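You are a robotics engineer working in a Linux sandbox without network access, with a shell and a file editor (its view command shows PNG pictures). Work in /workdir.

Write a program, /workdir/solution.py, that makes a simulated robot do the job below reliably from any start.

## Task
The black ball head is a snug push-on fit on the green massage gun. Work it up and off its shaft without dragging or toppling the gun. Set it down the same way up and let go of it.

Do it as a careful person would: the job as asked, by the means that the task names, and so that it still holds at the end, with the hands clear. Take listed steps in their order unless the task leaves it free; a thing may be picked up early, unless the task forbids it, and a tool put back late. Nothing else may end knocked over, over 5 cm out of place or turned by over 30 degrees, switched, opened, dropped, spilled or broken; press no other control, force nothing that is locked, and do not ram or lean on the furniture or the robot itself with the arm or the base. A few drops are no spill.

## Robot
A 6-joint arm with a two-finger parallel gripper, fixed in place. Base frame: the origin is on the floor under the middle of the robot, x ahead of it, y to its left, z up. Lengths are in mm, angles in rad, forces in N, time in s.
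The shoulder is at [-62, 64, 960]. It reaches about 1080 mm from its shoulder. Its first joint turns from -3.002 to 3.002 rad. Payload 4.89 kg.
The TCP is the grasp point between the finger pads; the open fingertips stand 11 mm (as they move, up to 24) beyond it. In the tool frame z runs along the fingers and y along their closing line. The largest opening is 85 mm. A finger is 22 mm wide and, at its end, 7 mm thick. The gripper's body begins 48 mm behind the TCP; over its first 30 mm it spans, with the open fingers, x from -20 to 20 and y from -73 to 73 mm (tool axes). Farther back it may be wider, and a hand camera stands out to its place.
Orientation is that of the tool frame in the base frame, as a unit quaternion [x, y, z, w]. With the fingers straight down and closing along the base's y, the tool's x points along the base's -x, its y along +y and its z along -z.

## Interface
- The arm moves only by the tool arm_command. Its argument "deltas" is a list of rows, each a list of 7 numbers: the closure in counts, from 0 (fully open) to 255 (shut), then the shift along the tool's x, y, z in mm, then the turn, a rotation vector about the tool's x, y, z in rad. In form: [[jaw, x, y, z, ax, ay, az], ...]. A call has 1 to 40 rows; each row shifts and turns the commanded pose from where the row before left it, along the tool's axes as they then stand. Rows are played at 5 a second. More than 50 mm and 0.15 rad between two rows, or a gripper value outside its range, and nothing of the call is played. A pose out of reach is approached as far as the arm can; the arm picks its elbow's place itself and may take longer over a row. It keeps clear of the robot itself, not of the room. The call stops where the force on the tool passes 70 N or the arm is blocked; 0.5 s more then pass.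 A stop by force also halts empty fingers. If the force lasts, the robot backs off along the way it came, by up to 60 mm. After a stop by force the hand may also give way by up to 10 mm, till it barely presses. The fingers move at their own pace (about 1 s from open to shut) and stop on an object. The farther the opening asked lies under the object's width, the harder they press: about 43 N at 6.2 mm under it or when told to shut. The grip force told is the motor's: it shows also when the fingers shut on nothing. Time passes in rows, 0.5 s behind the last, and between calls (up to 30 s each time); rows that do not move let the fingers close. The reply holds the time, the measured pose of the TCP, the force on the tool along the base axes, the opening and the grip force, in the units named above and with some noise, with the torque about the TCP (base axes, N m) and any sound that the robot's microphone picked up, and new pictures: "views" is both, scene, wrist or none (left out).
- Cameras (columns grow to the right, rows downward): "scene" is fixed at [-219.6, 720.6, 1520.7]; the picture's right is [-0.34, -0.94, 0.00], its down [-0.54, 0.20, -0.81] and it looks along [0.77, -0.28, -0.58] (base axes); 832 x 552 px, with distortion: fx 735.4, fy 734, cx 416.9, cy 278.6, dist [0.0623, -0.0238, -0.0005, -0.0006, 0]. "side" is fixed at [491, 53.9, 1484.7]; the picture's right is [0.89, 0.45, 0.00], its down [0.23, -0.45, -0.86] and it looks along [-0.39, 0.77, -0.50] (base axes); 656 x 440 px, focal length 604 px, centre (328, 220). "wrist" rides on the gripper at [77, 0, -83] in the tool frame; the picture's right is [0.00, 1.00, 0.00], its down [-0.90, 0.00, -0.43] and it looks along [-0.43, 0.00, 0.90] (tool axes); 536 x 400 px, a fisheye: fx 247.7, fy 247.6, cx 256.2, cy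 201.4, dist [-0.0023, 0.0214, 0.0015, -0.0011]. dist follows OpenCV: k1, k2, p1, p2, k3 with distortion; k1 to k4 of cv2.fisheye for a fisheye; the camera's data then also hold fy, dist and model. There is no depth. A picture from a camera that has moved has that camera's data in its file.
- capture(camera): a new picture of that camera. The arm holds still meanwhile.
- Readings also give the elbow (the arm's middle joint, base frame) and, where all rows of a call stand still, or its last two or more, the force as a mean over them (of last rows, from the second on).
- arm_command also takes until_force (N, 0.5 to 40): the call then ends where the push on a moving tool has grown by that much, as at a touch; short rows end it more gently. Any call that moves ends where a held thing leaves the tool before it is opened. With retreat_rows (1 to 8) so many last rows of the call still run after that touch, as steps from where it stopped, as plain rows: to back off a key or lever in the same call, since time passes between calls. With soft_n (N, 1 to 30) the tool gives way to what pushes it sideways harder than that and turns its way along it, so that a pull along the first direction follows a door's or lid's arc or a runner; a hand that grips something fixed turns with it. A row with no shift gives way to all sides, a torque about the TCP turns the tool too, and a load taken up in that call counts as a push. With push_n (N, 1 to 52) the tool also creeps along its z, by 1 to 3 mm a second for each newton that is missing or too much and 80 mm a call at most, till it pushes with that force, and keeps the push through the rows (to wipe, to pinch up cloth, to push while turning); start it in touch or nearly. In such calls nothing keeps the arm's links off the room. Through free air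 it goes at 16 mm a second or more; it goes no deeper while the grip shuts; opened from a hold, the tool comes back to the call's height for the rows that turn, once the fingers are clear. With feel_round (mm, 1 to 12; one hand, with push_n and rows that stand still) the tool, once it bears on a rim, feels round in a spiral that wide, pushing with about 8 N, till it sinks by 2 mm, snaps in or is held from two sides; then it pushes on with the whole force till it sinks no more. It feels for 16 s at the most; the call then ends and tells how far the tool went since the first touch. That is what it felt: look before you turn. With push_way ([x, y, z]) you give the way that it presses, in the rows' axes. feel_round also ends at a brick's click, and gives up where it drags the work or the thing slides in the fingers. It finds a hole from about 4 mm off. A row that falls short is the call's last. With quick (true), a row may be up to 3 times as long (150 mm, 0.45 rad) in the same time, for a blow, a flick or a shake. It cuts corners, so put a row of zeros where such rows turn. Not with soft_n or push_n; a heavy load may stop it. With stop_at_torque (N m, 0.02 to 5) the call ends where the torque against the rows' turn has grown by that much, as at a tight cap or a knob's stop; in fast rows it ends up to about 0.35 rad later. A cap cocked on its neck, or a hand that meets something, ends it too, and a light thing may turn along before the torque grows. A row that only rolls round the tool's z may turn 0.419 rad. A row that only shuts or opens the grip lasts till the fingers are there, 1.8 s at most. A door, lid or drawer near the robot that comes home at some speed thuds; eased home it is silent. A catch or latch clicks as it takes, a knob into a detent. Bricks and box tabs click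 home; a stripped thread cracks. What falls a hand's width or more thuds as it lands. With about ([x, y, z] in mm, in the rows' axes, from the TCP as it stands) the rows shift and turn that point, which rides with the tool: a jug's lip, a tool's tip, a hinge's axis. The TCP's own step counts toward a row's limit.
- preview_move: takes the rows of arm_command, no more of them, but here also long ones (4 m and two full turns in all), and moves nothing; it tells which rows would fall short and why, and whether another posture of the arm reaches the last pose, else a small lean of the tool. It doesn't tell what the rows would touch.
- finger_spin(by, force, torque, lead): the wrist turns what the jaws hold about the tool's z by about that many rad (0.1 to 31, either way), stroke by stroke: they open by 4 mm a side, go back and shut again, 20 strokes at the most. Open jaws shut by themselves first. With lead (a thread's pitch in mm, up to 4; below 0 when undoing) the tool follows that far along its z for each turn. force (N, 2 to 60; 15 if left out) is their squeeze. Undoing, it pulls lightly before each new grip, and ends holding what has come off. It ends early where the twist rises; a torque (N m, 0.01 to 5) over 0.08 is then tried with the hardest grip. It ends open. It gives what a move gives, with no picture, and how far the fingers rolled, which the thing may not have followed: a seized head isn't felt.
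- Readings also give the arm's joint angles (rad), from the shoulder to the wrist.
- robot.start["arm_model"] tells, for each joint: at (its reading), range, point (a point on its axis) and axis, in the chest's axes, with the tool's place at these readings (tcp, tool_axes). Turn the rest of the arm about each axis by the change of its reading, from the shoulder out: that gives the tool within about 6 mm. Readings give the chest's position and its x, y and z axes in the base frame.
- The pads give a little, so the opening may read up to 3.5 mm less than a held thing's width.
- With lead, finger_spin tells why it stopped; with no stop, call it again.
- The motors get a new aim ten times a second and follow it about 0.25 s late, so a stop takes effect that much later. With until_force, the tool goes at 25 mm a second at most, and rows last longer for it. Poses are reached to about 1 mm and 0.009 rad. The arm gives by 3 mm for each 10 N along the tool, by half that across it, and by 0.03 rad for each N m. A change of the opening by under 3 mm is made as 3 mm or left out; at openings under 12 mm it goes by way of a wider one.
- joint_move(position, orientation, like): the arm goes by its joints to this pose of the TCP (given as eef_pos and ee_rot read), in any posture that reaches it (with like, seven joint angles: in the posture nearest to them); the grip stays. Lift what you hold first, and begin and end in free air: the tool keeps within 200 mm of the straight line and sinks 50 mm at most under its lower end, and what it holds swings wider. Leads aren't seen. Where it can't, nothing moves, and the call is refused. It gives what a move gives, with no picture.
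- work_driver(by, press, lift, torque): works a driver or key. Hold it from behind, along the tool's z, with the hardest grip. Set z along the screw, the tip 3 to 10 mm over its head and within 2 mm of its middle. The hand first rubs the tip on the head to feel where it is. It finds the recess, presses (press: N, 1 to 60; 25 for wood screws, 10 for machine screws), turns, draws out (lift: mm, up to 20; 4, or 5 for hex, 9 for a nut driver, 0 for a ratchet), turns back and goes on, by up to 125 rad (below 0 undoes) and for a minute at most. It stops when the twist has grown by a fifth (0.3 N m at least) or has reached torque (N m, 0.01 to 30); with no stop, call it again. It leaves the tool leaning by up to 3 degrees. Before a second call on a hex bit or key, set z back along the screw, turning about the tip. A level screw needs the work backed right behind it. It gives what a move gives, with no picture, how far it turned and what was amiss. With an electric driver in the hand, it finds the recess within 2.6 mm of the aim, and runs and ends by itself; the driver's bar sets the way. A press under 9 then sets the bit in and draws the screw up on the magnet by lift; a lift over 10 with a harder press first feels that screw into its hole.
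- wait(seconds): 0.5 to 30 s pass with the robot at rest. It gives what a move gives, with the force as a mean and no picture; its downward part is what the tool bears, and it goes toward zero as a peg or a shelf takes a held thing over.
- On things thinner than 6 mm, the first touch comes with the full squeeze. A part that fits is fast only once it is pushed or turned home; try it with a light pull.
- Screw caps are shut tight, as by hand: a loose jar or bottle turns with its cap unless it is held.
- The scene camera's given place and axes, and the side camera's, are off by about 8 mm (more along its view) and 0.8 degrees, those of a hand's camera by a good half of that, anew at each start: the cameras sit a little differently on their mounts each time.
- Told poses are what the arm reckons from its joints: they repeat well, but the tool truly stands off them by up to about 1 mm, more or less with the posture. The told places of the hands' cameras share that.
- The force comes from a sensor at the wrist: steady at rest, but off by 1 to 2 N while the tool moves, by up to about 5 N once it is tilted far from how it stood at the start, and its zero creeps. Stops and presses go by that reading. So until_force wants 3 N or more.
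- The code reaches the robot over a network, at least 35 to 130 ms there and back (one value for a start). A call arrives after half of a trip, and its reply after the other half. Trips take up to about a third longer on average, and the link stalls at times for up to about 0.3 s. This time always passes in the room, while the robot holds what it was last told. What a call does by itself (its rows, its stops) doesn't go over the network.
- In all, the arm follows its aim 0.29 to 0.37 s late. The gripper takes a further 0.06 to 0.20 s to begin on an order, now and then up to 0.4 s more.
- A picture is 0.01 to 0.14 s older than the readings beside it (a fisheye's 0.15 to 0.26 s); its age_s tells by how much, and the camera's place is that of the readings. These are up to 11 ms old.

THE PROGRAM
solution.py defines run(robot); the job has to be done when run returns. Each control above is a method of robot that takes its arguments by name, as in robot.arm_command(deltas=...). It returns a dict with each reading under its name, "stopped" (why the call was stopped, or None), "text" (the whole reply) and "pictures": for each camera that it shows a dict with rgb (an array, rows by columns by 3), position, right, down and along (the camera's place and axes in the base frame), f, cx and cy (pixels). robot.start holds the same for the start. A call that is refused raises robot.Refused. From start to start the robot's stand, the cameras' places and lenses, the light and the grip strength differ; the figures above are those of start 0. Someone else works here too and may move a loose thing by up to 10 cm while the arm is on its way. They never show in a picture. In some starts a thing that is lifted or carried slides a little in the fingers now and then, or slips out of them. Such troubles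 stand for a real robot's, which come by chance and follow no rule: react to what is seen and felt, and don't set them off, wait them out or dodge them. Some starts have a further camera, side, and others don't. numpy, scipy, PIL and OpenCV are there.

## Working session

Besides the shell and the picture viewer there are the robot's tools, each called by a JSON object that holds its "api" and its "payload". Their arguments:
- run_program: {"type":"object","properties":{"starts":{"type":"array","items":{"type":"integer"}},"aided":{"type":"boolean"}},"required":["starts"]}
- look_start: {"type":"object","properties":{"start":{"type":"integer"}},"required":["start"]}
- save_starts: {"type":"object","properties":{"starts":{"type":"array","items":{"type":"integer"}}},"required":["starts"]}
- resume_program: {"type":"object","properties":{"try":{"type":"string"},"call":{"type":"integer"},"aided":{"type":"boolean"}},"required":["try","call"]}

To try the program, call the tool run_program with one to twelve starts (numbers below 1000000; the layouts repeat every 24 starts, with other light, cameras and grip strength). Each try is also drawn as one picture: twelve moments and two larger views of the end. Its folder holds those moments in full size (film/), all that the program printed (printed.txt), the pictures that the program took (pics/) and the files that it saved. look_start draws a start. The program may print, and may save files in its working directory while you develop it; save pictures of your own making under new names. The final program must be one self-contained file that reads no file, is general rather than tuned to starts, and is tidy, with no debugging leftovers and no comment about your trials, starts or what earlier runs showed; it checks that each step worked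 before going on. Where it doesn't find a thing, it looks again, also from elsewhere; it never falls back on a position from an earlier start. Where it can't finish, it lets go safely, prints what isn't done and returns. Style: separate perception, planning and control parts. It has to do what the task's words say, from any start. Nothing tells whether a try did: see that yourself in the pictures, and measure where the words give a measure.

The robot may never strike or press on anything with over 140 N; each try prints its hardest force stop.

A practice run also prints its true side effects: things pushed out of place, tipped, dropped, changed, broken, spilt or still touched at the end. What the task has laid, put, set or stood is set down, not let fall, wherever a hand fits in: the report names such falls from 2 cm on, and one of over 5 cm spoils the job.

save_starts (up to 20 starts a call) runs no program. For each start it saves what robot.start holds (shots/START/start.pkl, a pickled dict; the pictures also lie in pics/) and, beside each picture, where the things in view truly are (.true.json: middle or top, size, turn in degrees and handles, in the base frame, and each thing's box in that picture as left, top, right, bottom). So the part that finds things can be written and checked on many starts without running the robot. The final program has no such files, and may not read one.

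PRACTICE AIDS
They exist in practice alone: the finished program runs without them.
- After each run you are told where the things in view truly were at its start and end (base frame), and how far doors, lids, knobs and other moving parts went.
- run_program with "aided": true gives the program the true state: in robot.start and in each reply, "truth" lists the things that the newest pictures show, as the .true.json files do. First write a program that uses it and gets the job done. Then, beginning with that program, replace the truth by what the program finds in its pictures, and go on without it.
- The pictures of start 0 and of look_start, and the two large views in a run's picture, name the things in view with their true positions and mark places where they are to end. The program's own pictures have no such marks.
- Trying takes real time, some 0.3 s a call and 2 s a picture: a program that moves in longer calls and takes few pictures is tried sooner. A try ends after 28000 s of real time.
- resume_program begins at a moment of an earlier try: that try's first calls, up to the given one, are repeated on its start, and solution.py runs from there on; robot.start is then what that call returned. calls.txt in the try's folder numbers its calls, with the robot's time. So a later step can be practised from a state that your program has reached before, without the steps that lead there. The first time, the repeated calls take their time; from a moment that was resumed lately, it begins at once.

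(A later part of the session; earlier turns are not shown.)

```bash
cd /workdir && for s in 5 6 7 8 9 10 11 12; do echo "== $s"; grep '##' runs/008_start$s/log.txt | cut -c1-110; done; cat runs/008_start5/log.txt | cut -c1-200
```

```text
== 5
## sight 0.36 0.86 [ 308.4  734.  1000.2]
## sight 0.74 0.82 [ 315.1  729.9 1002.8]
## sight 0.38 0.89 [ 304.5  727.9 1003.2]
## sight 0.70 0.85 [ 309.5  735.9 1005.7]
## calib [ 309.8  728.3 1013. ] 0.31 [-2.2 -0.3 -5.3] [-2.2 -3.  -1.1]
## at 0.82 [ 310.5  731.  1011.5] [ 309.7  728.6 1013. ]
## gripped 0.42 [ 305.8  716.6 1017.1] [ 307.7  722.6 1013. ]
## rock 3.34 1.05 9.07
## rock 2.27 1.36 10.02
## rock 2.93 0.62 11.79
## lifted 0.65 [ 1.1  3.9 -4.5]
## spot [381.8 680.3 859. ]
## over True 0.61 [-1.2  3.4 -4.2]
## low 0.68 [-1.1  3.7 -4.3]
## stand 0.69 [-0.9  3.3 -4.6] 34.78
## left 0.85 [-1.5  5.1 27.6]
== 6
## sight 0.29 0.75 [ 281.6  702.9 1008.3]
## sight 0.62 0.90 [ 285.6  701.7 1010.1]
## sight 0.51 0.85 [ 279.2  700.  1009.7]
## sight 0.31 0.82 [ 282.2  703.9 1011.8]
## calib [ 282.7  700.3 1014.9] 0.29 [-1.2 -0.4 -1.3] [-1.1 -3.4 -2.1]
## at 0.79 [ 283.3  701.3 1014.4] [ 283.1  700.4 1014.9]
## gripped 0.38 [ 279.4  688.1 1018.9] [ 281.3  694.2 1014.9]
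## rock 2.60 1.41 9.29
## rock 3.20 0.83 11.69
## rock 2.97 0.41 13.62
## lifted 0.68 [ 1.4  3.2 -5.1]
## spot [466.7 764.3 860.9]
## over True 0.64 [ 2.3  2.8 -4.8]
## low 0.64 [ 2.5  2.4 -4.8]
## stand 0.72 [ 2.2  2.3 -4.7] 35.81
## left 0.89 [ 2.8  1.8 28.5]
== 7
## sight 0.32 0.96 [ 249.6  756.7 1003.6]
## sight 0.65 0.90 [ 257.4  753.7 1004.3]
## sight 0.53 0.83 [ 245.7  750.  1004.3]
## sight 0.12 0.86 [ 250.4  758.4 1007.2]
## calib [ 251.9  751.  1012.5] 0.25 [-3.1 -1.3 -4.5] [-1.  -0.7  1.1]
## at 0.85 [ 252.1  752.9 1011.5] [ 251.7  751.2 1012.5]
## gripped 0.46 [ 248.7  738.6 1016.9] [ 250.2  745.3 1012.5]
## rock 2.94 1.40 8.77
## rock 2.38 0.97 10.43
## lifted 0.61 [ 0.8  3.5 -2.8]
## spot [259.9 663.  858.5]
## over True 0.61 [ 1.8  2.9 -2.5]
## low 0.69 [ 2.1  3.1 -2.8]
## stand 0.64 [ 2.2  2.8 -2.7] 33.28
## left 0.88 [ 2.9  3.9 28.5]
== 8
## sight 0.41 0.89 [ 460.3  631.  1015.3]
## sight 0.70 0.92 [ 460.9  633.2 1015.6]
## sight 0.29 0.90 [ 463.   629.4 1015.7]
## sight 0.57 0.82 [ 460.2  629.4 1015.7]
## calib [ 462.3  631.5 1014.4] 0.29 [-0.3  1.3  2.6] [ 1.2 -3.7 -0.6]
## at 0.83 [ 462.2  630.5 1016.1] [ 463.7  632.9 1014.4]
## gripped 0.40 [ 455.3  619.5 1020.3] [ 460.4  627.3 1014.4]
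## rock 2.66 1.09 8.96
## rock 2.96 2.34 9.89
## rock 2.45 1.19 10.45
## rock 2.95 1.91 11.35
## rock 3.17 0.90 12.04
## lifted 0.71 [ 0.8 -0.  -1.5]
## spot [574.3 567.5 860.4]
## over True 0.74 [ 0.5  0.2 -1.3]
## low 0.69 [ 0.5 -0.  -1.3]
## stand 0.65 [ 0.7 -0.2 -1.2] 34.60
## left 0.90 [ 0.8  1.  31.7]
== 9
## sight 0.38 0.82 [ 366.1  690.7 1011.8]
## sight 0.68 0.88 [ 367.8  688.2 1013. ]
## sight 0.56 0.96 [ 362.   689.6 1013.1]
## sight 0.38 0.83 [ 365.5  690.8 1014.6]
## calib [ 364.8  688.3 1015.3] 0.23 [-0.5 -1.5  0.4] [ 0.4  0.4 -0.4]
## at 0.78 [ 365.4  689.5 1015.3] [ 365.4  689.5 1015.3]
## gripped 0.26 [ 360.3  678.  1019.4] [ 362.9  683.9 1015.3]
## rock 2.48 1.45 9.24
## rock 2.49 1.26 10.70
## rock 3.16 0.87 12.30
## lifted 0.62 [ 1.   1.4 -4.8]
## spot [564.8 744.3 861.3]
## over True 0.64 [ 1.2  1.  -4.8]
## low 0.58 [ 1.3  1.2 -4.8]
## stand 0.67 [ 1.3  1.  -4.6] 36.28
## left 0.81 [ 2.1  2.3 29.5]
== 10
## sight 0.45 0.97 [ 172.3  803.5 1009.4]
## sight 0.63 0.88 [ 172.4  799.6 1009.5]
## sight 0.70 0.85 [ 168.9  805.1 1009.2]
## sight 0.56 0.71 [ 173.   803.7 1011.7]
## calib [ 170.3  802.  1013.9] 0.09 [ 2.2 -0.2 -0.6] [-0.9  1.   0.3]
## at 0.79 [ 170.3  803.7 1013.2] [ 170.2  802.4 1013.9]
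## gripped 0.44 [ 168.1  790.  1018. ] [ 169.1  796.4 1013.9]
## rock 2.81 1.06 9.28
## rock 2.50 0.19 11.11
## lifted 0.74 [ 0.5  3.6 -4. ]
## spot [194.3 714.  859.9]
## over True 0.72 [-1.5  2.9 -3.9]
## low 0.35 [  4.9 -10.9   5.4]
## stand 0.36 [ 4.4 -9.4  5. ] 28.90
## left 0.72 [-0.1  0.3 29.3]
== 11
## sight 0.23 0.75 [ 207.4  780.9 1015.5]
## sight 0.63 0.90 [ 210.4  789.3 1016.8]
## sight 0.58 0.94 [ 214.2  778.9 1016.7]
## sight 0.24 0.81 [ 207.9  781.2 1016.9]
## calib [ 213.   784.3 1016.1] 0.44 [-3.8  1.5  5.1] [-5.  -4.4 -2.6]
## at 0.76 [ 212.6  784.3 1016.9] [ 212.8  785.6 1016.1]
## gripped 0.32 [ 210.4  772.1 1020.5] [ 211.4  779.  1016.1]
## rock 3.16 1.62 8.74
## rock 3.62 0.85 11.69
## lifted 0.64 [-0.4  1.1 -3. ]
## spot [229.  688.3 862.1]
## over True 0.67 [ 0.2  1.2 -3. ]
## low 0.68 [ 0.   1.7 -2.9]
## stand 0.69 [-0.   1.6 -2.9] 35.30
## left 0.85 [ 1.2  2.4 30.1]
== 12
## sight 0.45 0.78 [ 208.7  765.  1008.2]
## sight 0.77 0.93 [ 207.   768.3 1010.3]
## sight 0.69 0.99 [ 210.7  766.9 1010. ]
## sight 0.46 0.78 [ 208.4  766.1 1011.6]
## calib [ 209.   767.8 1015.4] 0.28 [-0.3  2.9  1. ] [-6.  -0.2 -1.4]
## at 0.75 [ 209.   770.1 1014.7] [ 208.8  769.1 1015.4]
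## gripped 0.36 [ 206.8  757.2 1019.3] [ 207.9  763.  1015.4]
## rock 3.06 1.27 9.07
## rock 3.35 1.68 10.60
## rock 3.26 0.68 12.02
## lifted 0.60 [ 0.6  3.1 -3.1]
## spot [385.  847.8 861.4]
## over True 0.67 [ 1.8  2.8 -3.4]
## low 0.64 [ 1.7  3.  -3.4]
## stand 0.60 [ 1.7  2.7 -3. ] 34.24
## left 0.86 [ 2.2  3.8 28.7]
  1 arm14 t=4.4 p=[313.8,734.4,1160.0] F=[0.12,-0.02,0.38] w=85.2 g=0.0  |ston[310,728,978]n-0.0 |head[310,728,1009]y2t0 | gun[295,776,915]y-163t0 
  2 capture ['stopped', 'text', 'taken', 'truth', 'pictures'] |ston[310, 728, 978]n-0.0 |head[310, 728, 1009]y2t0 | gun[295, 776, 915]y-163t0
## sight 0.36 0.86 [ 308.4  734.  1000.2]
  3 arm13 t=8.0 p=[308.1,734.1,1085.0] F=[0.0,0.05,0.09] w=85.2 g=0.0  |ston[310,728,978]n-0.0 |head[310,728,1009]y2t0 | gun[295,776,915]y-163t0 
  4 capture ['stopped', 'text', 'taken', 'truth', 'pictures'] |ston[310, 728, 978]n-0.0 |head[310, 728, 1009]y2t0 | gun[295, 776, 915]y-163t0
## sight 0.74 0.82 [ 315.1  729.9 1002.8]
  5 arm24 t=13.8 p=[315.0,730.4,1087.0] F=[-0.2,0.14,-0.03] w=85.2 g=0.1  |ston[310,728,978]n-0.0 |head[310,728,1009]y2t0 | gun[295,776,915]y-163t0 
  6 capture ['stopped', 'text', 'taken', 'truth', 'pictures'] |ston[310, 728, 978]n-0.0 |head[310, 728, 1009]y2t0 | gun[295, 776, 915]y-163t0
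## sight 0.38 0.89 [ 304.5  727.9 1003.2]
  7 arm13 t=17.4 p=[304.7,727.3,1062.7] F=[-0.23,-0.17,0.27] w=85.2 g=0.1  |ston[310,728,978]n-0.0 |head[310,728,1009]y2t0 | gun[295,776,915]y-163t0 
  8 capture ['stopped', 'text', 'taken', 'truth', 'pictures'] |ston[310, 728, 978]n-0.0 |head[310, 728, 1009]y2t0 | gun[295, 776, 915]y-163t0
## sight 0.70 0.85 [ 309.5  735.9 1005.7]
## calib [ 309.8  728.3 1013. ] 0.31 [-2.2 -0.3 -5.3] [-2.2 -3.  -1.1]
  9 arm1 t=18.8 p=[303.9,711.8,1067.9] F=[0.2,0.6,-0.5] w=85.2 g=0.1  |ston[310,728,978]n-0.0 |head[310,728,1009]y2t0 | gun[295,776,915]y-163t0 
 10 arm13 t=22.1 p=[309.6,727.5,1015.5] F=[-0.46,-0.16,0.17] w=85.2 g=0.1  |ston[310,728,978]n-0.0 |head[310,728,1009]y2t0 | gun[295,776,915]y-163t0 
 11 capture ['stopped', 'text', 'taken', 'truth', 'pictures'] |ston[310, 728, 978]n-0.0 |head[310, 728, 1009]y2t0 | gun[295, 776, 915]y-163t0
## at 0.82 [ 310.5  731.  1011.5] [ 309.7  728.6 1013. ]
 12 arm8 t=25.3 p=[309.6,727.3,1015.8] F=[-0.43,-0.27,0.26] w=43.6 g=35.9  |ston[310,728,978]n-0.0 |head[310,728,1009]y2t0 | gun[295,776,915]y-163t0 
 13 capture ['stopped', 'text', 'taken', 'truth', 'pictures'] |ston[310, 728, 978]n-0.0 |head[310, 728, 1009]y2t0 | gun[295, 776, 915]y-163t0
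## gripped 0.42 [ 305.8  716.6 1017.1] [ 307.7  722.6 1013. ]
 14 arm8 t=27.8 p=[309.2,727.2,1022.4] F=[-1.03,0.01,-1.0] w=43.6 g=35.2  |ston[310,728,984]n6.5 |head[310,728,1016]y2t0 | gun[295,776,915]y-163t0 
 15 arm5 t=29.5 p=[309.5,727.2,1023.0] F=[-1.09,-0.17,-0.97] w=43.6 g=35.9  |ston[310,728,985]n7.3 |head[310,728,1017]y2t0 | gun[295,776,915]y-163t0 
 16 arm5 t=31.2 p=[309.3,727.2,1023.9] F=[-1.04,-0.29,-1.28] w=43.6 g=35.3  |ston[310,728,986]n8.0 |head[310,728,1017]y2t0 | gun[295,776,915]y-163t0 
 17 arm5 t=32.9 p=[309.3,727.3,1024.0] F=[-1.16,-0.13,-3.08] w=43.6 g=35.5  |ston[310,728,986]n8.0 |head[310,728,1017]y2t0 | gun[295,776,915]y-163t0 
 18 arm20 t=37.7 p=[309.5,727.3,1025.1] F=[-0.25,-0.14,-0.79] w=43.6 g=35.2  |ston[310,728,985]n7.7 |head[310,728,1019]y2t0 | gun[295,776,915]y-163t0 
## rock 3.34 1.05 9.07
 19 arm5 t=39.4 p=[309.6,727.3,1025.5] F=[-0.33,-0.02,-2.01] w=43.6 g=35.4  |ston[310,728,986]n8.0 |head[310,728,1019]y2t0 | gun[295,776,915]y-163t0 
 20 arm20 t=44.1 p=[309.8,727.4,1026.0] F=[0.03,-0.66,-1.1] w=43.6 g=36.1  |ston[310,728,985]n7.2 |head[310,728,1019]y2t1 | gun[295,776,915]y-163t0 
## rock 2.27 1.36 10.02
 21 arm5 t=45.8 p=[309.6,727.3,1026.8] F=[0.03,-0.01,-0.85] w=43.6 g=35.2  |ston[310,728,986]n7.9 |head[310,728,1020]y2t1 | gun[295,776,915]y-163t0 
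 22 arm5 t=47.6 p=[309.7,727.4,1026.9] F=[-0.49,0.01,-2.67] w=43.6 g=35.7  |ston[310,728,986]n8.0 |head[310,728,1020]y2t1 | gun[295,776,915]y-163t0 
 23 arm20 t=52.3 p=[309.1,727.6,1028.1] F=[-0.35,0.53,-0.36] w=43.6 g=35.2  |ston[310,728,978]n-0.0 |head[309,728,1022]y2t1 | gun[295,776,915]y-163t0 
## rock 2.93 0.62 11.79
 24 arm5 t=54.0 p=[309.2,727.6,1029.1] F=[-0.08,0.55,-0.49] w=43.6 g=35.1  |ston[310,728,978]n-0.0 |head[309,728,1023]y2t1 | gun[295,776,915]y-163t0 
 25 arm5 t=55.7 p=[309.1,727.8,1029.9] F=[-0.16,0.33,-0.63] w=43.6 g=35.5  |ston[310,728,978]n-0.0 |head[309,728,1023]y2t1 | gun[295,776,915]y-163t0 
 26 arm5 t=57.5 p=[309.2,727.7,1030.9] F=[-0.47,0.23,-0.79] w=43.6 g=36.0  |ston[310,728,978]n-0.0 |head[309,728,1024]y2t1 | gun[295,776,915]y-163t0 
 27 arm5 t=59.2 p=[309.0,727.6,1031.9] F=[-0.46,0.21,-0.88] w=43.6 g=35.5  |ston[310,728,978]n-0.0 |head[309,728,1025]y2t1 | gun[295,776,915]y-163t0 
 28 arm5 t=60.9 p=[309.1,727.5,1032.9] F=[-0.54,0.15,-0.84] w=43.6 g=35.9  |ston[310,728,978]n-0.0 |head[309,728,1026]y2t1 | gun[295,776,915]y-163t0 
 29 arm5 t=62.6 p=[309.1,727.6,1033.9] F=[-0.59,0.3,-0.76] w=43.6 g=35.3  |ston[310,728,978]n-0.0 |head[309,728,1027]y2t1 | gun[295,776,915]y-163t0 
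 30 arm5 t=64.3 p=[309.1,727.7,1034.7] F=[-0.23,0.14,-0.6] w=43.6 g=35.4  |ston[310,728,978]n-0.0 |head[309,728,1028]y2t1 | gun[295,776,915]y-163t0 
 31 arm5 t=66.1 p=[309.8,727.4,1036.3] F=[-0.04,0.2,-0.6] w=43.6 g=35.3  |ston[310,728,978]n-0.0 |head[310,728,1030]y2t1 | gun[295,776,915]y-163t0 
 32 arm5 t=67.8 p=[309.8,727.4,1037.1] F=[-0.03,0.3,-0.59] w=43.6 g=35.4  |ston[310,728,978]n-0.0 |head[310,728,1031]y2t1 | gun[295,776,915]y-163t0 
 33 arm5 t=69.5 p=[309.8,727.7,1038.0] F=[-0.26,0.41,-0.53] w=43.6 g=35.7  |ston[310,728,978]n-0.0 |head[310,728,1032]y2t1 | gun[295,776,915]y-163t0 
 34 arm5 t=71.2 p=[309.7,727.4,1039.1] F=[-0.33,0.73,-0.46] w=43.6 g=35.6  |ston[310,728,978]n-0.0 |head[310,728,1032]y2t1 | gun[295,776,915]y-163t0 
 35 arm5 t=73.0 p=[309.6,727.4,1039.9] F=[-0.23,0.59,-0.55] w=43.6 g=35.6  |ston[310,728,978]n-0.0 |head[310,728,1033]y2t1 | gun[295,776,915]y-163t0 
 36 arm5 t=74.7 p=[309.7,727.7,1040.9] F=[-0.43,0.62,-0.74] w=43.6 g=35.2  |ston[310,728,978]n-0.0 |head[310,728,1034]y2t1 | gun[295,776,915]y-163t0 
 37 arm4 t=76.2 p=[309.6,727.5,1056.1] F=[-0.26,-0.18,-0.89] w=43.6 g=35.5  |ston[310,728,978]n-0.0 |head[310,728,1050]y2t1 | gun[295,776,915]y-163t0 
 38 capture ['stopped', 'text', 'taken', 'truth', 'pictures'] |ston[310, 728, 978]n-0.0 |head[310, 728, 1050]y2t1 | gun[295, 776, 915]y-163t0
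## lifted 0.65 [ 1.1  3.9 -4.5]
## spot [381.8 680.3 859. ]
 39 arm7 t=78.5 p=[381.8,680.8,1055.8] F=[-0.92,-0.08,-0.04] w=43.6 g=36.0  |ston[310,728,978]n-0.0 |head[382,682,1049]y37t0 | gun[295,776,915]y-163t0 
 40 capture ['stopped', 'text', 'taken', 'truth', 'pictures'] |ston[310, 728, 978]n-0.0 |head[382, 682, 1049]y36t0 | gun[295, 776, 915]y-163t0
## over True 0.61 [-1.2  3.4 -4.2]
 41 arm12 t=81.8 p=[381.9,680.9,916.7] F=[-0.8,-0.07,0.09] w=43.6 g=35.2  |ston[310,728,978]n-0.0 |head[382,682,910]y36t0 | gun[295,776,915]y-163t0 
 42 capture ['stopped', 'text', 'taken', 'truth', 'pictures'] |ston[310, 728, 978]n-0.0 |head[382, 682, 910]y36t0 | gun[295, 776, 915]y-163t0
## low 0.68 [-1.1  3.7 -4.3]
 43 arm36 t=88.3 p=[381.8,680.2,893.8] F=[-0.2,0.3,0.7] w=43.6 g=35.9 stopped in row 29: the force on the tool changed b |ston[310,728,978]n-0.0 |head[382,681,887]y36t0 | gun[295,776,915]y-163t0 
 44 arm4 t=89.8 p=[381.7,680.3,893.8] F=[-0.52,-0.05,0.43] w=43.6 g=36.0  |ston[310,728,978]n-0.0 |head[381,681,887]y36t0 | gun[295,776,915]y-163t0 
 45 capture ['stopped', 'text', 'taken', 'truth', 'pictures'] |ston[310, 728, 978]n-0.0 |head[381, 681, 887]y36t0 | gun[295, 776, 915]y-163t0
## stand 0.69 [-0.9  3.3 -4.6] 34.78
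 46 arm8 t=92.6 p=[381.7,680.3,893.8] F=[-0.63,-0.03,0.22] w=65.2 g=0.1  |ston[310,728,978]n-0.0 |head[381,681,887]y36t0 | gun[295,776,915]y-163t0 
 47 arm8 t=95.0 p=[386.3,663.3,950.9] F=[0.15,0.04,-0.08] w=65.2 g=0.0  |ston[310,728,978]n-0.0 |head[381,681,887]y36t0 | gun[295,776,915]y-163t0 
 48 capture ['stopped', 'text', 'taken', 'truth', 'pictures'] |ston[310, 728, 978]n-0.0 |head[381, 681, 887]y36t0 | gun[295, 776, 915]y-163t0
## left 0.85 [-1.5  5.1 27.6]
 49 arm7 t=97.2 p=[386.4,663.1,1051.0] F=[-0.8,-0.6,0.1] w=85.2 g=0.2  |ston[310,728,978]n-0.0 |head[381,681,887]y36t0 | gun[295,776,915]y-163t0 
 50 capture ['stopped', 'text', 'taken', 'truth', 'pictures'] |ston[310, 728, 978]n-0.0 |head[381, 681, 887]y36t0 | gun[295, 776, 915]y-163t0
```

{"api": "run_program", "payload": {"starts": [13,14,16,17,18,19,20,21,22,23], "aided": true}}

```text
start 13: the program ran to its end; ended at 108 s after 53 calls; force stops 0; side effects: none; picture: runs/009_start13/film.png
truly, at the start (base frame, mm): massage gun piston middle [373.0, 714.0, 978.0], slid to -0.0 (shut 0.0, open 8.0); ball massage head middle [373.0, 714.0, 1009.0], turned -2.0 degrees; flat massage head middle [212.0, 688.0, 877.0], turned -2.0 degrees; bullet massage head middle [152.0, 710.0, 884.0], turned -2.0 degrees; massage gun middle [361.0, 763.0, 915.0], turned -167.0 degrees; massage gun power switch middle [357.0, 778.0, 917.0], turned to -0.0 degrees (shut 0.0, open 36.0); dead battery tub middle [156.0, 840.0, 887.0], turned -92.0 degrees
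truly, at the end (base frame, mm): massage gun piston middle [373.0, 712.0, 978.0], slid to -0.0 (shut 0.0, open 8.0); ball massage head middle [445.0, 659.0, 887.0], turned 33.0 degrees; massage gun middle [362.0, 761.0, 915.0], turned -168.0 degrees; massage gun power switch middle [359.0, 777.0, 917.0], turned to -0.0 degrees (shut 0.0, open 36.0); massage gun charger middle [594.0, 747.0, 868.0], turned -92.0 degrees; flat massage head middle [212.0, 688.0, 877.0], turned -2.0 degrees; massage gun charger plug middle [716.0, 793.0, 975.0], turned -92.0 degrees; massage gun charger cord middle [697.0, 768.0, 887.0]; blackened candle bulb middle [621.0, 921.0, 978.0], turned -2.0 degrees; bullet massage head middle [152.0, 710.0, 884.0], turned -2.0 degrees; right candle middle [621.0, 921.0, 925.0], turned to -0.0 degrees (shut -6.0, open 6.0); window candle bridge power switch middle [590.0, 967.0, 902.0], turned to -0.0 degrees (shut 0.0, open 36.0); dead battery tub middle [156.0, 840.0, 887.0], turned -92.0 degrees; spare candle bulb middle [471.0, 1001.0, 887.0], turned -2.0 degrees; candle bulb middle [623.0, 1006.0, 1008.0], turned -2.0 degrees; middle candle middle [623.0, 1006.0, 940.0], turned to -0.0 degrees (shut -6.0, open 6.0)
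truly, parts that move: massage gun piston slides from 0 (shut) to 8 (open) mm: -0 at the start, -0 to 8 on the way, -0 at the end; massage gun power switch turns from 0 (shut) to 36 (open) degrees: -0 at the start, -0 to -0 on the way, -0 at the end; right candle turns from -6 (shut) to 6 (open) degrees: -0 at the start, -0 to -0 on the way, -0 at the end; golf ball washer crank turns from 0 (shut) to 360 (open) degrees: 0 at the start, 0 to 0 on the way, 0 at the end; window candle bridge power switch turns from 0 (shut) to 36 (open) degrees: -0 at the start, -0 to -0 on the way, -0 at the end; middle candle turns from -6 (shut) to 6 (open) degrees: -0 at the start, -0 to -0 on the way, -0 at the end

start 14: the program ran to its end; ended at 340 s after 126 calls; force stops 0; side effects: head ball is still touched; picture: runs/009_start14/film.png
truly, at the start (base frame, mm): massage gun piston middle [301.0, 725.0, 978.0], slid to -0.0 (shut 0.0, open 8.0); ball massage head middle [301.0, 725.0, 1009.0], turned -50.0 degrees; massage gun middle [330.0, 767.0, 915.0], turned 145.0 degrees; massage gun power switch middle [339.0, 779.0, 917.0], turned to -0.0 degrees (shut 0.0, open 36.0)
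truly, at the end (base frame, mm): massage gun piston middle [300.0, 726.0, 978.0], slid to -0.0 (shut 0.0, open 8.0); ball massage head middle [299.0, 722.0, 1077.0], turned -50.0 degrees; massage gun power switch middle [338.0, 779.0, 917.0], turned to -0.0 degrees (shut 0.0, open 36.0); massage gun middle [329.0, 767.0, 915.0], turned 144.0 degrees; flat massage head middle [176.0, 829.0, 877.0], turned -50.0 degrees; bullet massage head middle [153.0, 888.0, 884.0], turned -50.0 degrees; massage gun charger middle [473.0, 582.0, 868.0], turned -140.0 degrees; dead battery tub middle [253.0, 971.0, 887.0], turned -140.0 degrees; blackened candle bulb middle [621.0, 677.0, 978.0], turned -50.0 degrees; golf ball washer crank middle [470.0, 985.0, 897.0], turned to 0.0 degrees (shut 0.0, open 360.0); right candle middle [621.0, 677.0, 925.0], turned to -0.0 degrees (shut -6.0, open 6.0); spare candle bulb middle [582.0, 842.0, 887.0], turned -50.0 degrees; massage gun charger plug middle [588.0, 521.0, 975.0], turned -140.0 degrees; golf ball washer middle [462.0, 1002.0, 903.0], turned -140.0 degrees; window candle bridge power switch middle [635.0, 730.0, 902.0], turned to -0.0 degrees (shut 0.0, open 36.0); massage gun charger cord middle [557.0, 519.0, 887.0]
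truly, parts that move: massage gun piston slides from 0 (shut) to 8 (open) mm: -0 at the start, -0 to 5.4 on the way, -0 at the end; massage gun power switch turns from 0 (shut) to 36 (open) degrees: -0 at the start, -0 to -0 on the way, -0 at the end; golf ball washer crank turns from 0 (shut) to 360 (open) degrees: 0 at the start, 0 to 0 on the way, 0 at the end; right candle turns from -6 (shut) to 6 (open) degrees: -0 at the start, -0 to -0 on the way, -0 at the end; middle candle turns from -6 (shut) to 6 (open) degrees: -0 at the start, -0 to -0 on the way, -0 at the end; window candle bridge power switch turns from 0 (shut) to 36 (open) degrees: -0 at the start, -0 to -0 on the way, -0 at the end

start 16: the program ran to its end; ended at 96 s after 49 calls; force stops 0; side effects: none; picture: runs/009_start16/film.png
truly, at the start (base frame, mm): massage gun piston middle [209.0, 796.0, 978.0], slid to -0.0 (shut 0.0, open 8.0); massage gun charger plug middle [517.0, 626.0, 975.0], turned -134.0 degrees
truly, at the end (base frame, mm): massage gun piston middle [209.0, 796.0, 978.0], slid to -0.0 (shut 0.0, open 8.0); ball massage head middle [233.0, 709.0, 887.0], turned -9.0 degrees; massage gun middle [233.0, 840.0, 915.0], turned 151.0 degrees; massage gun power switch middle [240.0, 854.0, 917.0], turned to -0.0 degrees (shut 0.0, open 36.0); massage gun charger middle [396.0, 673.0, 868.0], turned -134.0 degrees; massage gun charger plug middle [517.0, 626.0, 975.0], turned -134.0 degrees; massage gun charger cord middle [486.0, 620.0, 887.0]; flat massage head middle [73.0, 885.0, 877.0], turned -44.0 degrees; blackened candle bulb middle [533.0, 784.0, 978.0], turned -44.0 degrees; right candle middle [533.0, 784.0, 925.0], turned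 to -0.0 degrees (shut -6.0, open 6.0); bullet massage head middle [43.0, 941.0, 884.0], turned -44.0 degrees; window candle bridge power switch middle [541.0, 839.0, 902.0], turned to -0.0 degrees (shut 0.0, open 36.0); spare candle bulb middle [475.0, 943.0, 887.0], turned -44.0 degrees; candle bulb middle [591.0, 846.0, 1008.0], turned -44.0 degrees; middle candle middle [591.0, 846.0, 940.0], turned to -0.0 degrees (shut -6.0, open 6.0); dead battery tub middle [133.0, 1035.0, 887.0], turned -134.0 degrees
truly, parts that move: massage gun piston slides from 0 (shut) to 8 (open) mm: -0 at the start, -0 to 8 on the way, -0 at the end; massage gun power switch turns from 0 (shut) to 36 (open) degrees: -0 at the start, -0 to -0 on the way, -0 at the end; golf ball washer crank turns from 0 (shut) to 360 (open) degrees: 0 at the start, 0 to 0 on the way, 0 at the end; right candle turns from -6 (shut) to 6 (open) degrees: -0 at the start, -0 to -0 on the way, -0 at the end; window candle bridge power switch turns from 0 (shut) to 36 (open) degrees: -0 at the start, -0 to -0 on the way, -0 at the end; middle candle turns from -6 (shut) to 6 (open) degrees: -0 at the start, -0 to -0 on the way, -0 at the end

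start 17: the program ran to its end; ended at 87 s after 45 calls; force stops 0; side effects: none; picture: runs/009_start17/film.png
truly, at the start (base frame, mm): massage gun piston middle [280.0, 753.0, 978.0], slid to -0.0 (shut 0.0, open 8.0); ball massage head middle [280.0, 753.0, 1009.0], turned -47.0 degrees; massage gun middle [307.0, 796.0, 915.0], turned 148.0 degrees
truly, at the end (base frame, mm): massage gun piston middle [281.0, 753.0, 978.0], slid to -0.0 (shut 0.0, open 8.0); ball massage head middle [473.0, 802.0, 887.0], turned -81.0 degrees; blackened candle bulb middle [602.0, 721.0, 978.0], turned -47.0 degrees; massage gun power switch middle [317.0, 808.0, 917.0], turned to -0.0 degrees (shut 0.0, open 36.0); right candle middle [602.0, 721.0, 925.0], turned to -0.0 degrees (shut -6.0, open 6.0); candle bulb middle [665.0, 779.0, 1008.0], turned -47.0 degrees; spare candle bulb middle [554.0, 884.0, 887.0], turned -47.0 degrees; window candle bridge power switch middle [614.0, 775.0, 902.0], turned to -0.0 degrees (shut 0.0, open 36.0); massage gun middle [308.0, 795.0, 915.0], turned 148.0 degrees; middle candle middle [665.0, 779.0, 940.0], turned to -0.0 degrees (shut -6.0, open 6.0); spare candle bulb middle [584.0, 911.0, 887.0], turned -47.0 degrees; spare bulb tray middle [569.0, 897.0, 867.0], turned -137.0 degrees; massage gun charger middle [459.0, 619.0, 868.0], turned -137.0 degrees; massage gun charger plug middle [577.0, 564.0, 975.0], turned -137.0 degrees; window candle bridge middle [657.0, 788.0, 875.0], turned -137.0 degrees; golf ball washer crank middle [435.0, 1021.0, 897.0], turned to 0.0 degrees (shut 0.0, open 360.0)
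truly, parts that move: massage gun piston slides from 0 (shut) to 8 (open) mm: -0 at the start, -0 to 8 on the way, -0 at the end; massage gun power switch turns from 0 (shut) to 36 (open) degrees: -0 at the start, -0 to -0 on the way, -0 at the end; right candle turns from -6 (shut) to 6 (open) degrees: -0 at the start, -0 to -0 on the way, -0 at the end; golf ball washer crank turns from 0 (shut) to 360 (open) degrees: 0 at the start, 0 to 0 on the way, 0 at the end; window candle bridge power switch turns from 0 (shut) to 36 (open) degrees: -0 at the start, -0 to -0 on the way, -0 at the end; middle candle turns from -6 (shut) to 6 (open) degrees: -0 at the start, -0 to -0 on the way, -0 at the end

start 18: the program ran to its end; ended at 96 s after 49 calls; force stops 0; side effects: none; picture: runs/009_start18/film.png
truly, at the start (base frame, mm): massage gun piston middle [168.0, 780.0, 978.0], slid to -0.0 (shut 0.0, open 8.0); massage gun charger plug middle [481.0, 617.0, 975.0], turned -132.0 degrees; ball massage head middle [168.0, 780.0, 1009.0], turned -42.0 degrees; massage gun charger middle [358.0, 661.0, 868.0], turned -132.0 degrees; massage gun charger cord middle [450.0, 610.0, 887.0]
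truly, at the end (base frame, mm): massage gun piston middle [168.0, 780.0, 978.0], slid to -0.0 (shut 0.0, open 8.0); ball massage head middle [352.0, 860.0, 887.0], turned -77.0 degrees; blackened candle bulb middle [492.0, 776.0, 978.0], turned -42.0 degrees; massage gun power switch middle [198.0, 839.0, 917.0], turned to -0.0 degrees (shut 0.0, open 36.0); spare candle bulb middle [430.0, 933.0, 887.0], turned -42.0 degrees; right candle middle [492.0, 776.0, 925.0], turned to -0.0 degrees (shut -6.0, open 6.0); candle bulb middle [549.0, 838.0, 1008.0], turned -42.0 degrees; window candle bridge power switch middle [499.0, 830.0, 902.0], turned to -0.0 degrees (shut 0.0, open 36.0); massage gun middle [191.0, 825.0, 915.0], turned 153.0 degrees; spare candle bulb middle [457.0, 963.0, 887.0], turned -42.0 degrees; middle candle middle [549.0, 838.0, 940.0], turned to -0.0 degrees (shut -6.0, open 6.0); spare bulb tray middle [444.0, 948.0, 867.0], turned -132.0 degrees; massage gun charger middle [358.0, 661.0, 868.0], turned -132.0 degrees; window candle bridge middle [540.0, 847.0, 875.0], turned -132.0 degrees; golf ball washer crank middle [300.0, 1060.0, 897.0], turned to 0.0 degrees (shut 0.0, open 360.0); massage gun charger plug middle [481.0, 617.0, 975.0], turned -132.0 degrees
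truly, parts that move: massage gun piston slides from 0 (shut) to 8 (open) mm: -0 at the start, -0 to 8 on the way, -0 at the end; massage gun power switch turns from 0 (shut) to 36 (open) degrees: -0 at the start, -0 to -0 on the way, -0 at the end; golf ball washer crank turns from 0 (shut) to 360 (open) degrees: 0 at the start, 0 to 0 on the way, 0 at the end; right candle turns from -6 (shut) to 6 (open) degrees: -0 at the start, -0 to -0 on the way, -0 at the end; window candle bridge power switch turns from 0 (shut) to 36 (open) degrees: -0 at the start, -0 to -0 on the way, -0 at the end; middle candle turns from -6 (shut) to 6 (open) degrees: -0 at the start, -0 to -0 on the way, -0 at the end

start 19: the program ran to its end; ended at 102 s after 53 calls; force stops 0; side effects: none; picture: runs/009_start19/film.png
truly, at the start (base frame, mm): massage gun piston middle [189.0, 778.0, 978.0], slid to -0.0 (shut 0.0, open 8.0); ball massage head middle [189.0, 778.0, 1009.0], turned -39.0 degrees
truly, at the end (base frame, mm): massage gun piston middle [189.0, 778.0, 978.0], slid to -0.0 (shut 0.0, open 8.0); ball massage head middle [213.0, 691.0, 887.0], turned -51.0 degrees; massage gun middle [209.0, 824.0, 915.0], turned 156.0 degrees; massage gun power switch middle [215.0, 838.0, 917.0], turned to -0.0 degrees (shut 0.0, open 36.0); massage gun charger middle [384.0, 670.0, 868.0], turned -129.0 degrees; flat massage head middle [46.0, 856.0, 877.0], turned -39.0 degrees; massage gun charger plug middle [510.0, 633.0, 975.0], turned -129.0 degrees; massage gun charger cord middle [479.0, 625.0, 887.0]; blackened candle bulb middle [512.0, 792.0, 978.0], turned -39.0 degrees; right candle middle [512.0, 792.0, 925.0], turned to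 -0.0 degrees (shut -6.0, open 6.0); bullet massage head middle [12.0, 909.0, 884.0], turned -39.0 degrees; window candle bridge power switch middle [516.0, 847.0, 902.0], turned to -0.0 degrees (shut 0.0, open 36.0); dead battery tub middle [94.0, 1010.0, 887.0], turned -129.0 degrees; spare candle bulb middle [442.0, 946.0, 887.0], turned -39.0 degrees; candle bulb middle [566.0, 858.0, 1008.0], turned -39.0 degrees; middle candle middle [566.0, 858.0, 940.0], turned to -0.0 degrees (shut -6.0, open 6.0)
truly, parts that move: massage gun piston slides from 0 (shut) to 8 (open) mm: -0 at the start, -0 to 8 on the way, -0 at the end; massage gun power switch turns from 0 (shut) to 36 (open) degrees: -0 at the start, -0 to -0 on the way, -0 at the end; right candle turns from -6 (shut) to 6 (open) degrees: -0 at the start, -0 to -0 on the way, -0 at the end; golf ball washer crank turns from 0 (shut) to 360 (open) degrees: 0 at the start, 0 to 0 on the way, 0 at the end; window candle bridge power switch turns from 0 (shut) to 36 (open) degrees: -0 at the start, -0 to -0 on the way, -0 at the end; middle candle turns from -6 (shut) to 6 (open) degrees: -0 at the start, -0 to -0 on the way, -0 at the end

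start 20: the program ran to its end; ended at 113 s after 53 calls; force stops 0; side effects: none; picture: runs/009_start20/film.png
truly, at the start (base frame, mm): massage gun piston middle [243.0, 760.0, 978.0], slid to -0.0 (shut 0.0, open 8.0); ball massage head middle [243.0, 760.0, 1009.0], turned -47.0 degrees; massage gun charger plug middle [541.0, 571.0, 975.0], turned -137.0 degrees; massage gun charger middle [422.0, 626.0, 868.0], turned -137.0 degrees
truly, at the end (base frame, mm): massage gun piston middle [241.0, 758.0, 978.0], slid to -0.0 (shut 0.0, open 8.0); ball massage head middle [426.0, 816.0, 887.0], turned -81.0 degrees; blackened candle bulb middle [566.0, 729.0, 978.0], turned -47.0 degrees; massage gun power switch middle [276.0, 814.0, 917.0], turned to -0.0 degrees (shut 0.0, open 36.0); right candle middle [566.0, 729.0, 925.0], turned to -0.0 degrees (shut -6.0, open 6.0); spare candle bulb middle [518.0, 891.0, 887.0], turned -47.0 degrees; massage gun middle [268.0, 801.0, 915.0], turned 148.0 degrees; candle bulb middle [628.0, 786.0, 1008.0], turned -47.0 degrees; window candle bridge power switch middle [577.0, 783.0, 902.0], turned to -0.0 degrees (shut 0.0, open 36.0); spare candle bulb middle [547.0, 918.0, 887.0], turned -47.0 degrees; spare bulb tray middle [532.0, 905.0, 867.0], turned -137.0 degrees; middle candle middle [628.0, 786.0, 940.0], turned to -0.0 degrees (shut -6.0, open 6.0); massage gun charger middle [422.0, 626.0, 868.0], turned -137.0 degrees; window candle bridge middle [620.0, 795.0, 875.0], turned -137.0 degrees; golf ball washer crank middle [398.0, 1029.0, 897.0], turned to 0.0 degrees (shut 0.0, open 360.0); massage gun charger plug middle [541.0, 571.0, 975.0], turned -137.0 degrees
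truly, parts that move: massage gun piston slides from 0 (shut) to 8 (open) mm: -0 at the start, -0 to 8 on the way, -0 at the end; massage gun power switch turns from 0 (shut) to 36 (open) degrees: -0 at the start, -0 to -0 on the way, -0 at the end; right candle turns from -6 (shut) to 6 (open) degrees: -0 at the start, -0 to -0 on the way, -0 at the end; golf ball washer crank turns from 0 (shut) to 360 (open) degrees: 0 at the start, 0 to 0 on the way, 0 at the end; window candle bridge power switch turns from 0 (shut) to 36 (open) degrees: -0 at the start, -0 to -0 on the way, -0 at the end; middle candle turns from -6 (shut) to 6 (open) degrees: -0 at the start, -0 to -0 on the way, -0 at the end

start 21: the program ran to its end; ended at 288 s after 115 calls; force stops 0; side effects: head ball is still touched; picture: runs/009_start21/film.png
truly, at the start (base frame, mm): massage gun piston middle [284.0, 718.0, 978.0], slid to -0.0 (shut 0.0, open 8.0); ball massage head middle [284.0, 718.0, 1009.0], turned -48.0 degrees; massage gun charger plug middle [578.0, 524.0, 975.0], turned -138.0 degrees
truly, at the end (base frame, mm): massage gun piston middle [283.0, 718.0, 978.0], slid to -0.0 (shut 0.0, open 8.0); ball massage head middle [281.0, 712.0, 1081.0], turned -48.0 degrees; massage gun power switch middle [320.0, 773.0, 917.0], turned to -0.0 degrees (shut 0.0, open 36.0); massage gun middle [311.0, 760.0, 915.0], turned 146.0 degrees; flat massage head middle [155.0, 817.0, 877.0], turned -48.0 degrees; bullet massage head middle [130.0, 875.0, 884.0], turned -48.0 degrees; massage gun charger middle [460.0, 580.0, 868.0], turned -138.0 degrees; dead battery tub middle [227.0, 962.0, 887.0], turned -138.0 degrees; blackened candle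 bulb middle [605.0, 681.0, 978.0], turned -48.0 degrees; right candle middle [605.0, 681.0, 925.0], turned to -0.0 degrees (shut -6.0, open 6.0); golf ball washer crank middle [443.0, 984.0, 897.0], turned to 0.0 degrees (shut 0.0, open 360.0); spare candle bulb middle [560.0, 844.0, 887.0], turned -48.0 degrees; massage gun charger plug middle [578.0, 524.0, 975.0], turned -138.0 degrees; golf ball washer middle [434.0, 1000.0, 903.0], turned -138.0 degrees; window candle bridge power switch middle [618.0, 734.0, 902.0], turned to -0.0 degrees (shut 0.0, open 36.0); massage gun charger cord middle [546.0, 520.0, 887.0]
truly, parts that move: massage gun piston slides from 0 (shut) to 8 (open) mm: -0 at the start, -0 to 5.7 on the way, -0 at the end; massage gun power switch turns from 0 (shut) to 36 (open) degrees: -0 at the start, -0 to -0 on the way, -0 at the end; right candle turns from -6 (shut) to 6 (open) degrees: -0 at the start, -0 to -0 on the way, -0 at the end; golf ball washer crank turns from 0 (shut) to 360 (open) degrees: 0 at the start, 0 to 0 on the way, 0 at the end; window candle bridge power switch turns from 0 (shut) to 36 (open) degrees: -0 at the start, -0 to -0 on the way, -0 at the end

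start 22: the program ran to its end; ended at 118 s after 55 calls; force stops 0; side effects: none; picture: runs/009_start22/film.png
truly, at the start (base frame, mm): massage gun piston middle [464.0, 631.0, 978.0], slid to -0.0 (shut 0.0, open 8.0); bullet massage head middle [244.0, 645.0, 884.0], turned -6.0 degrees; flat massage head middle [302.0, 619.0, 877.0], turned -6.0 degrees; ball massage head middle [464.0, 631.0, 1009.0], turned -6.0 degrees; dead battery tub middle [258.0, 774.0, 887.0], turned -96.0 degrees; massage gun middle [456.0, 681.0, 915.0], turned -171.0 degrees; massage gun power switch middle [454.0, 696.0, 917.0], turned to -0.0 degrees (shut 0.0, open 36.0)
truly, at the end (base frame, mm): massage gun piston middle [464.0, 630.0, 978.0], slid to -0.0 (shut 0.0, open 8.0); ball massage head middle [528.0, 576.0, 887.0], turned 85.0 degrees; massage gun middle [457.0, 680.0, 915.0], turned -172.0 degrees; massage gun power switch middle [455.0, 696.0, 917.0], turned to -0.0 degrees (shut 0.0, open 36.0); massage gun charger middle [687.0, 647.0, 868.0], turned -96.0 degrees; flat massage head middle [302.0, 619.0, 877.0], turned -6.0 degrees; massage gun charger plug middle [812.0, 684.0, 975.0], turned -96.0 degrees; massage gun charger cord middle [791.0, 661.0, 887.0]; blackened candle bulb middle [728.0, 819.0, 978.0], turned -6.0 degrees; right candle middle [728.0, 819.0, 925.0], turned to -0.0 degrees (shut -6.0, open 6.0); bullet massage head middle [244.0, 645.0, 884.0], turned -6.0 degrees; window candle bridge power switch middle [701.0, 867.0, 902.0], turned to -0.0 degrees (shut 0.0, open 36.0); spare candle bulb middle [585.0, 910.0, 887.0], turned -6.0 degrees; dead battery tub middle [258.0, 774.0, 887.0], turned -96.0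 degrees; middle candle middle [737.0, 903.0, 940.0], turned to -0.0 degrees (shut -6.0, open 6.0); spare bulb tray middle [587.0, 930.0, 867.0], turned -96.0 degrees
truly, parts that move: massage gun piston slides from 0 (shut) to 8 (open) mm: -0 at the start, -0 to 8 on the way, -0 at the end; massage gun power switch turns from 0 (shut) to 36 (open) degrees: -0 at the start, -0 to -0 on the way, -0 at the end; right candle turns from -6 (shut) to 6 (open) degrees: -0 at the start, -0 to -0 on the way, -0 at the end; golf ball washer crank turns from 0 (shut) to 360 (open) degrees: 0 at the start, 0 to 0 on the way, 0 at the end; window candle bridge power switch turns from 0 (shut) to 36 (open) degrees: -0 at the start, -0 to -0 on the way, -0 at the end; middle candle turns from -6 (shut) to 6 (open) degrees: -0 at the start, -0 to -0 on the way, -0 at the end

start 23: the program ran to its end; ended at 98 s after 49 calls; force stops 0; side effects: none; picture: runs/009_start23/film.png
truly, at the start (base frame, mm): massage gun piston middle [245.0, 757.0, 978.0], slid to -0.0 (shut 0.0, open 8.0); ball massage head middle [245.0, 757.0, 1009.0], turned -43.0 degrees; massage gun middle [269.0, 801.0, 915.0], turned 152.0 degrees; massage gun power switch middle [276.0, 815.0, 917.0], turned to -0.0 degrees (shut 0.0, open 36.0); massage gun charger middle [432.0, 635.0, 868.0], turned -133.0 degrees; flat massage head middle [108.0, 845.0, 877.0], turned -43.0 degrees
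truly, at the end (base frame, mm): massage gun piston middle [243.0, 755.0, 978.0], slid to -0.0 (shut 0.0, open 8.0); ball massage head middle [429.0, 822.0, 887.0], turned -77.0 degrees; blackened candle bulb middle [568.0, 748.0, 978.0], turned -43.0 degrees; massage gun power switch middle [274.0, 813.0, 917.0], turned to -0.0 degrees (shut 0.0, open 36.0); right candle middle [568.0, 748.0, 925.0], turned to -0.0 degrees (shut -6.0, open 6.0); spare candle bulb middle [509.0, 906.0, 887.0], turned -43.0 degrees; window candle bridge power switch middle [576.0, 802.0, 902.0], turned to -0.0 degrees (shut 0.0, open 36.0); massage gun middle [267.0, 800.0, 915.0], turned 152.0 degrees; middle candle middle [627.0, 810.0, 940.0], turned to -0.0 degrees (shut -6.0, open 6.0); spare candle bulb middle [536.0, 936.0, 887.0], turned -43.0 degrees; spare bulb tray middle [523.0, 921.0, 867.0], turned -133.0 degrees; massage gun charger middle [432.0, 635.0, 868.0], turned -133.0 degrees; window candle bridge middle [618.0, 818.0, 875.0], turned -133.0 degrees; massage gun charger plug middle [554.0, 589.0, 975.0], turned -133.0 degrees; golf ball washer crank middle [381.0, 1035.0, 897.0], turned to 0.0 degrees (shut 0.0, open 360.0); candle bulb middle [685.0, 871.0, 978.0], turned -43.0 degrees
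truly, parts that move: massage gun piston slides from 0 (shut) to 8 (open) mm: -0 at the start, -0 to 8 on the way, -0 at the end; massage gun power switch turns from 0 (shut) to 36 (open) degrees: -0 at the start, -0 to -0 on the way, -0 at the end; golf ball washer crank turns from 0 (shut) to 360 (open) degrees: 0 at the start, 0 to 0 on the way, 0 at the end; middle candle turns from -6 (shut) to 6 (open) degrees: -0 at the start, -0 to -0 on the way, -0 at the end; right candle turns from -6 (shut) to 6 (open) degrees: -0 at the start, -0 to -0 on the way, -0 at the end; window candle bridge power switch turns from 0 (shut) to 36 (open) degrees: -0 at the start, -0 to -0 on the way, -0 at the end; left candle turns from -6 (shut) to 6 (open) degrees: -0 at the start, -0 to -0 on the way, -0 at the end
```

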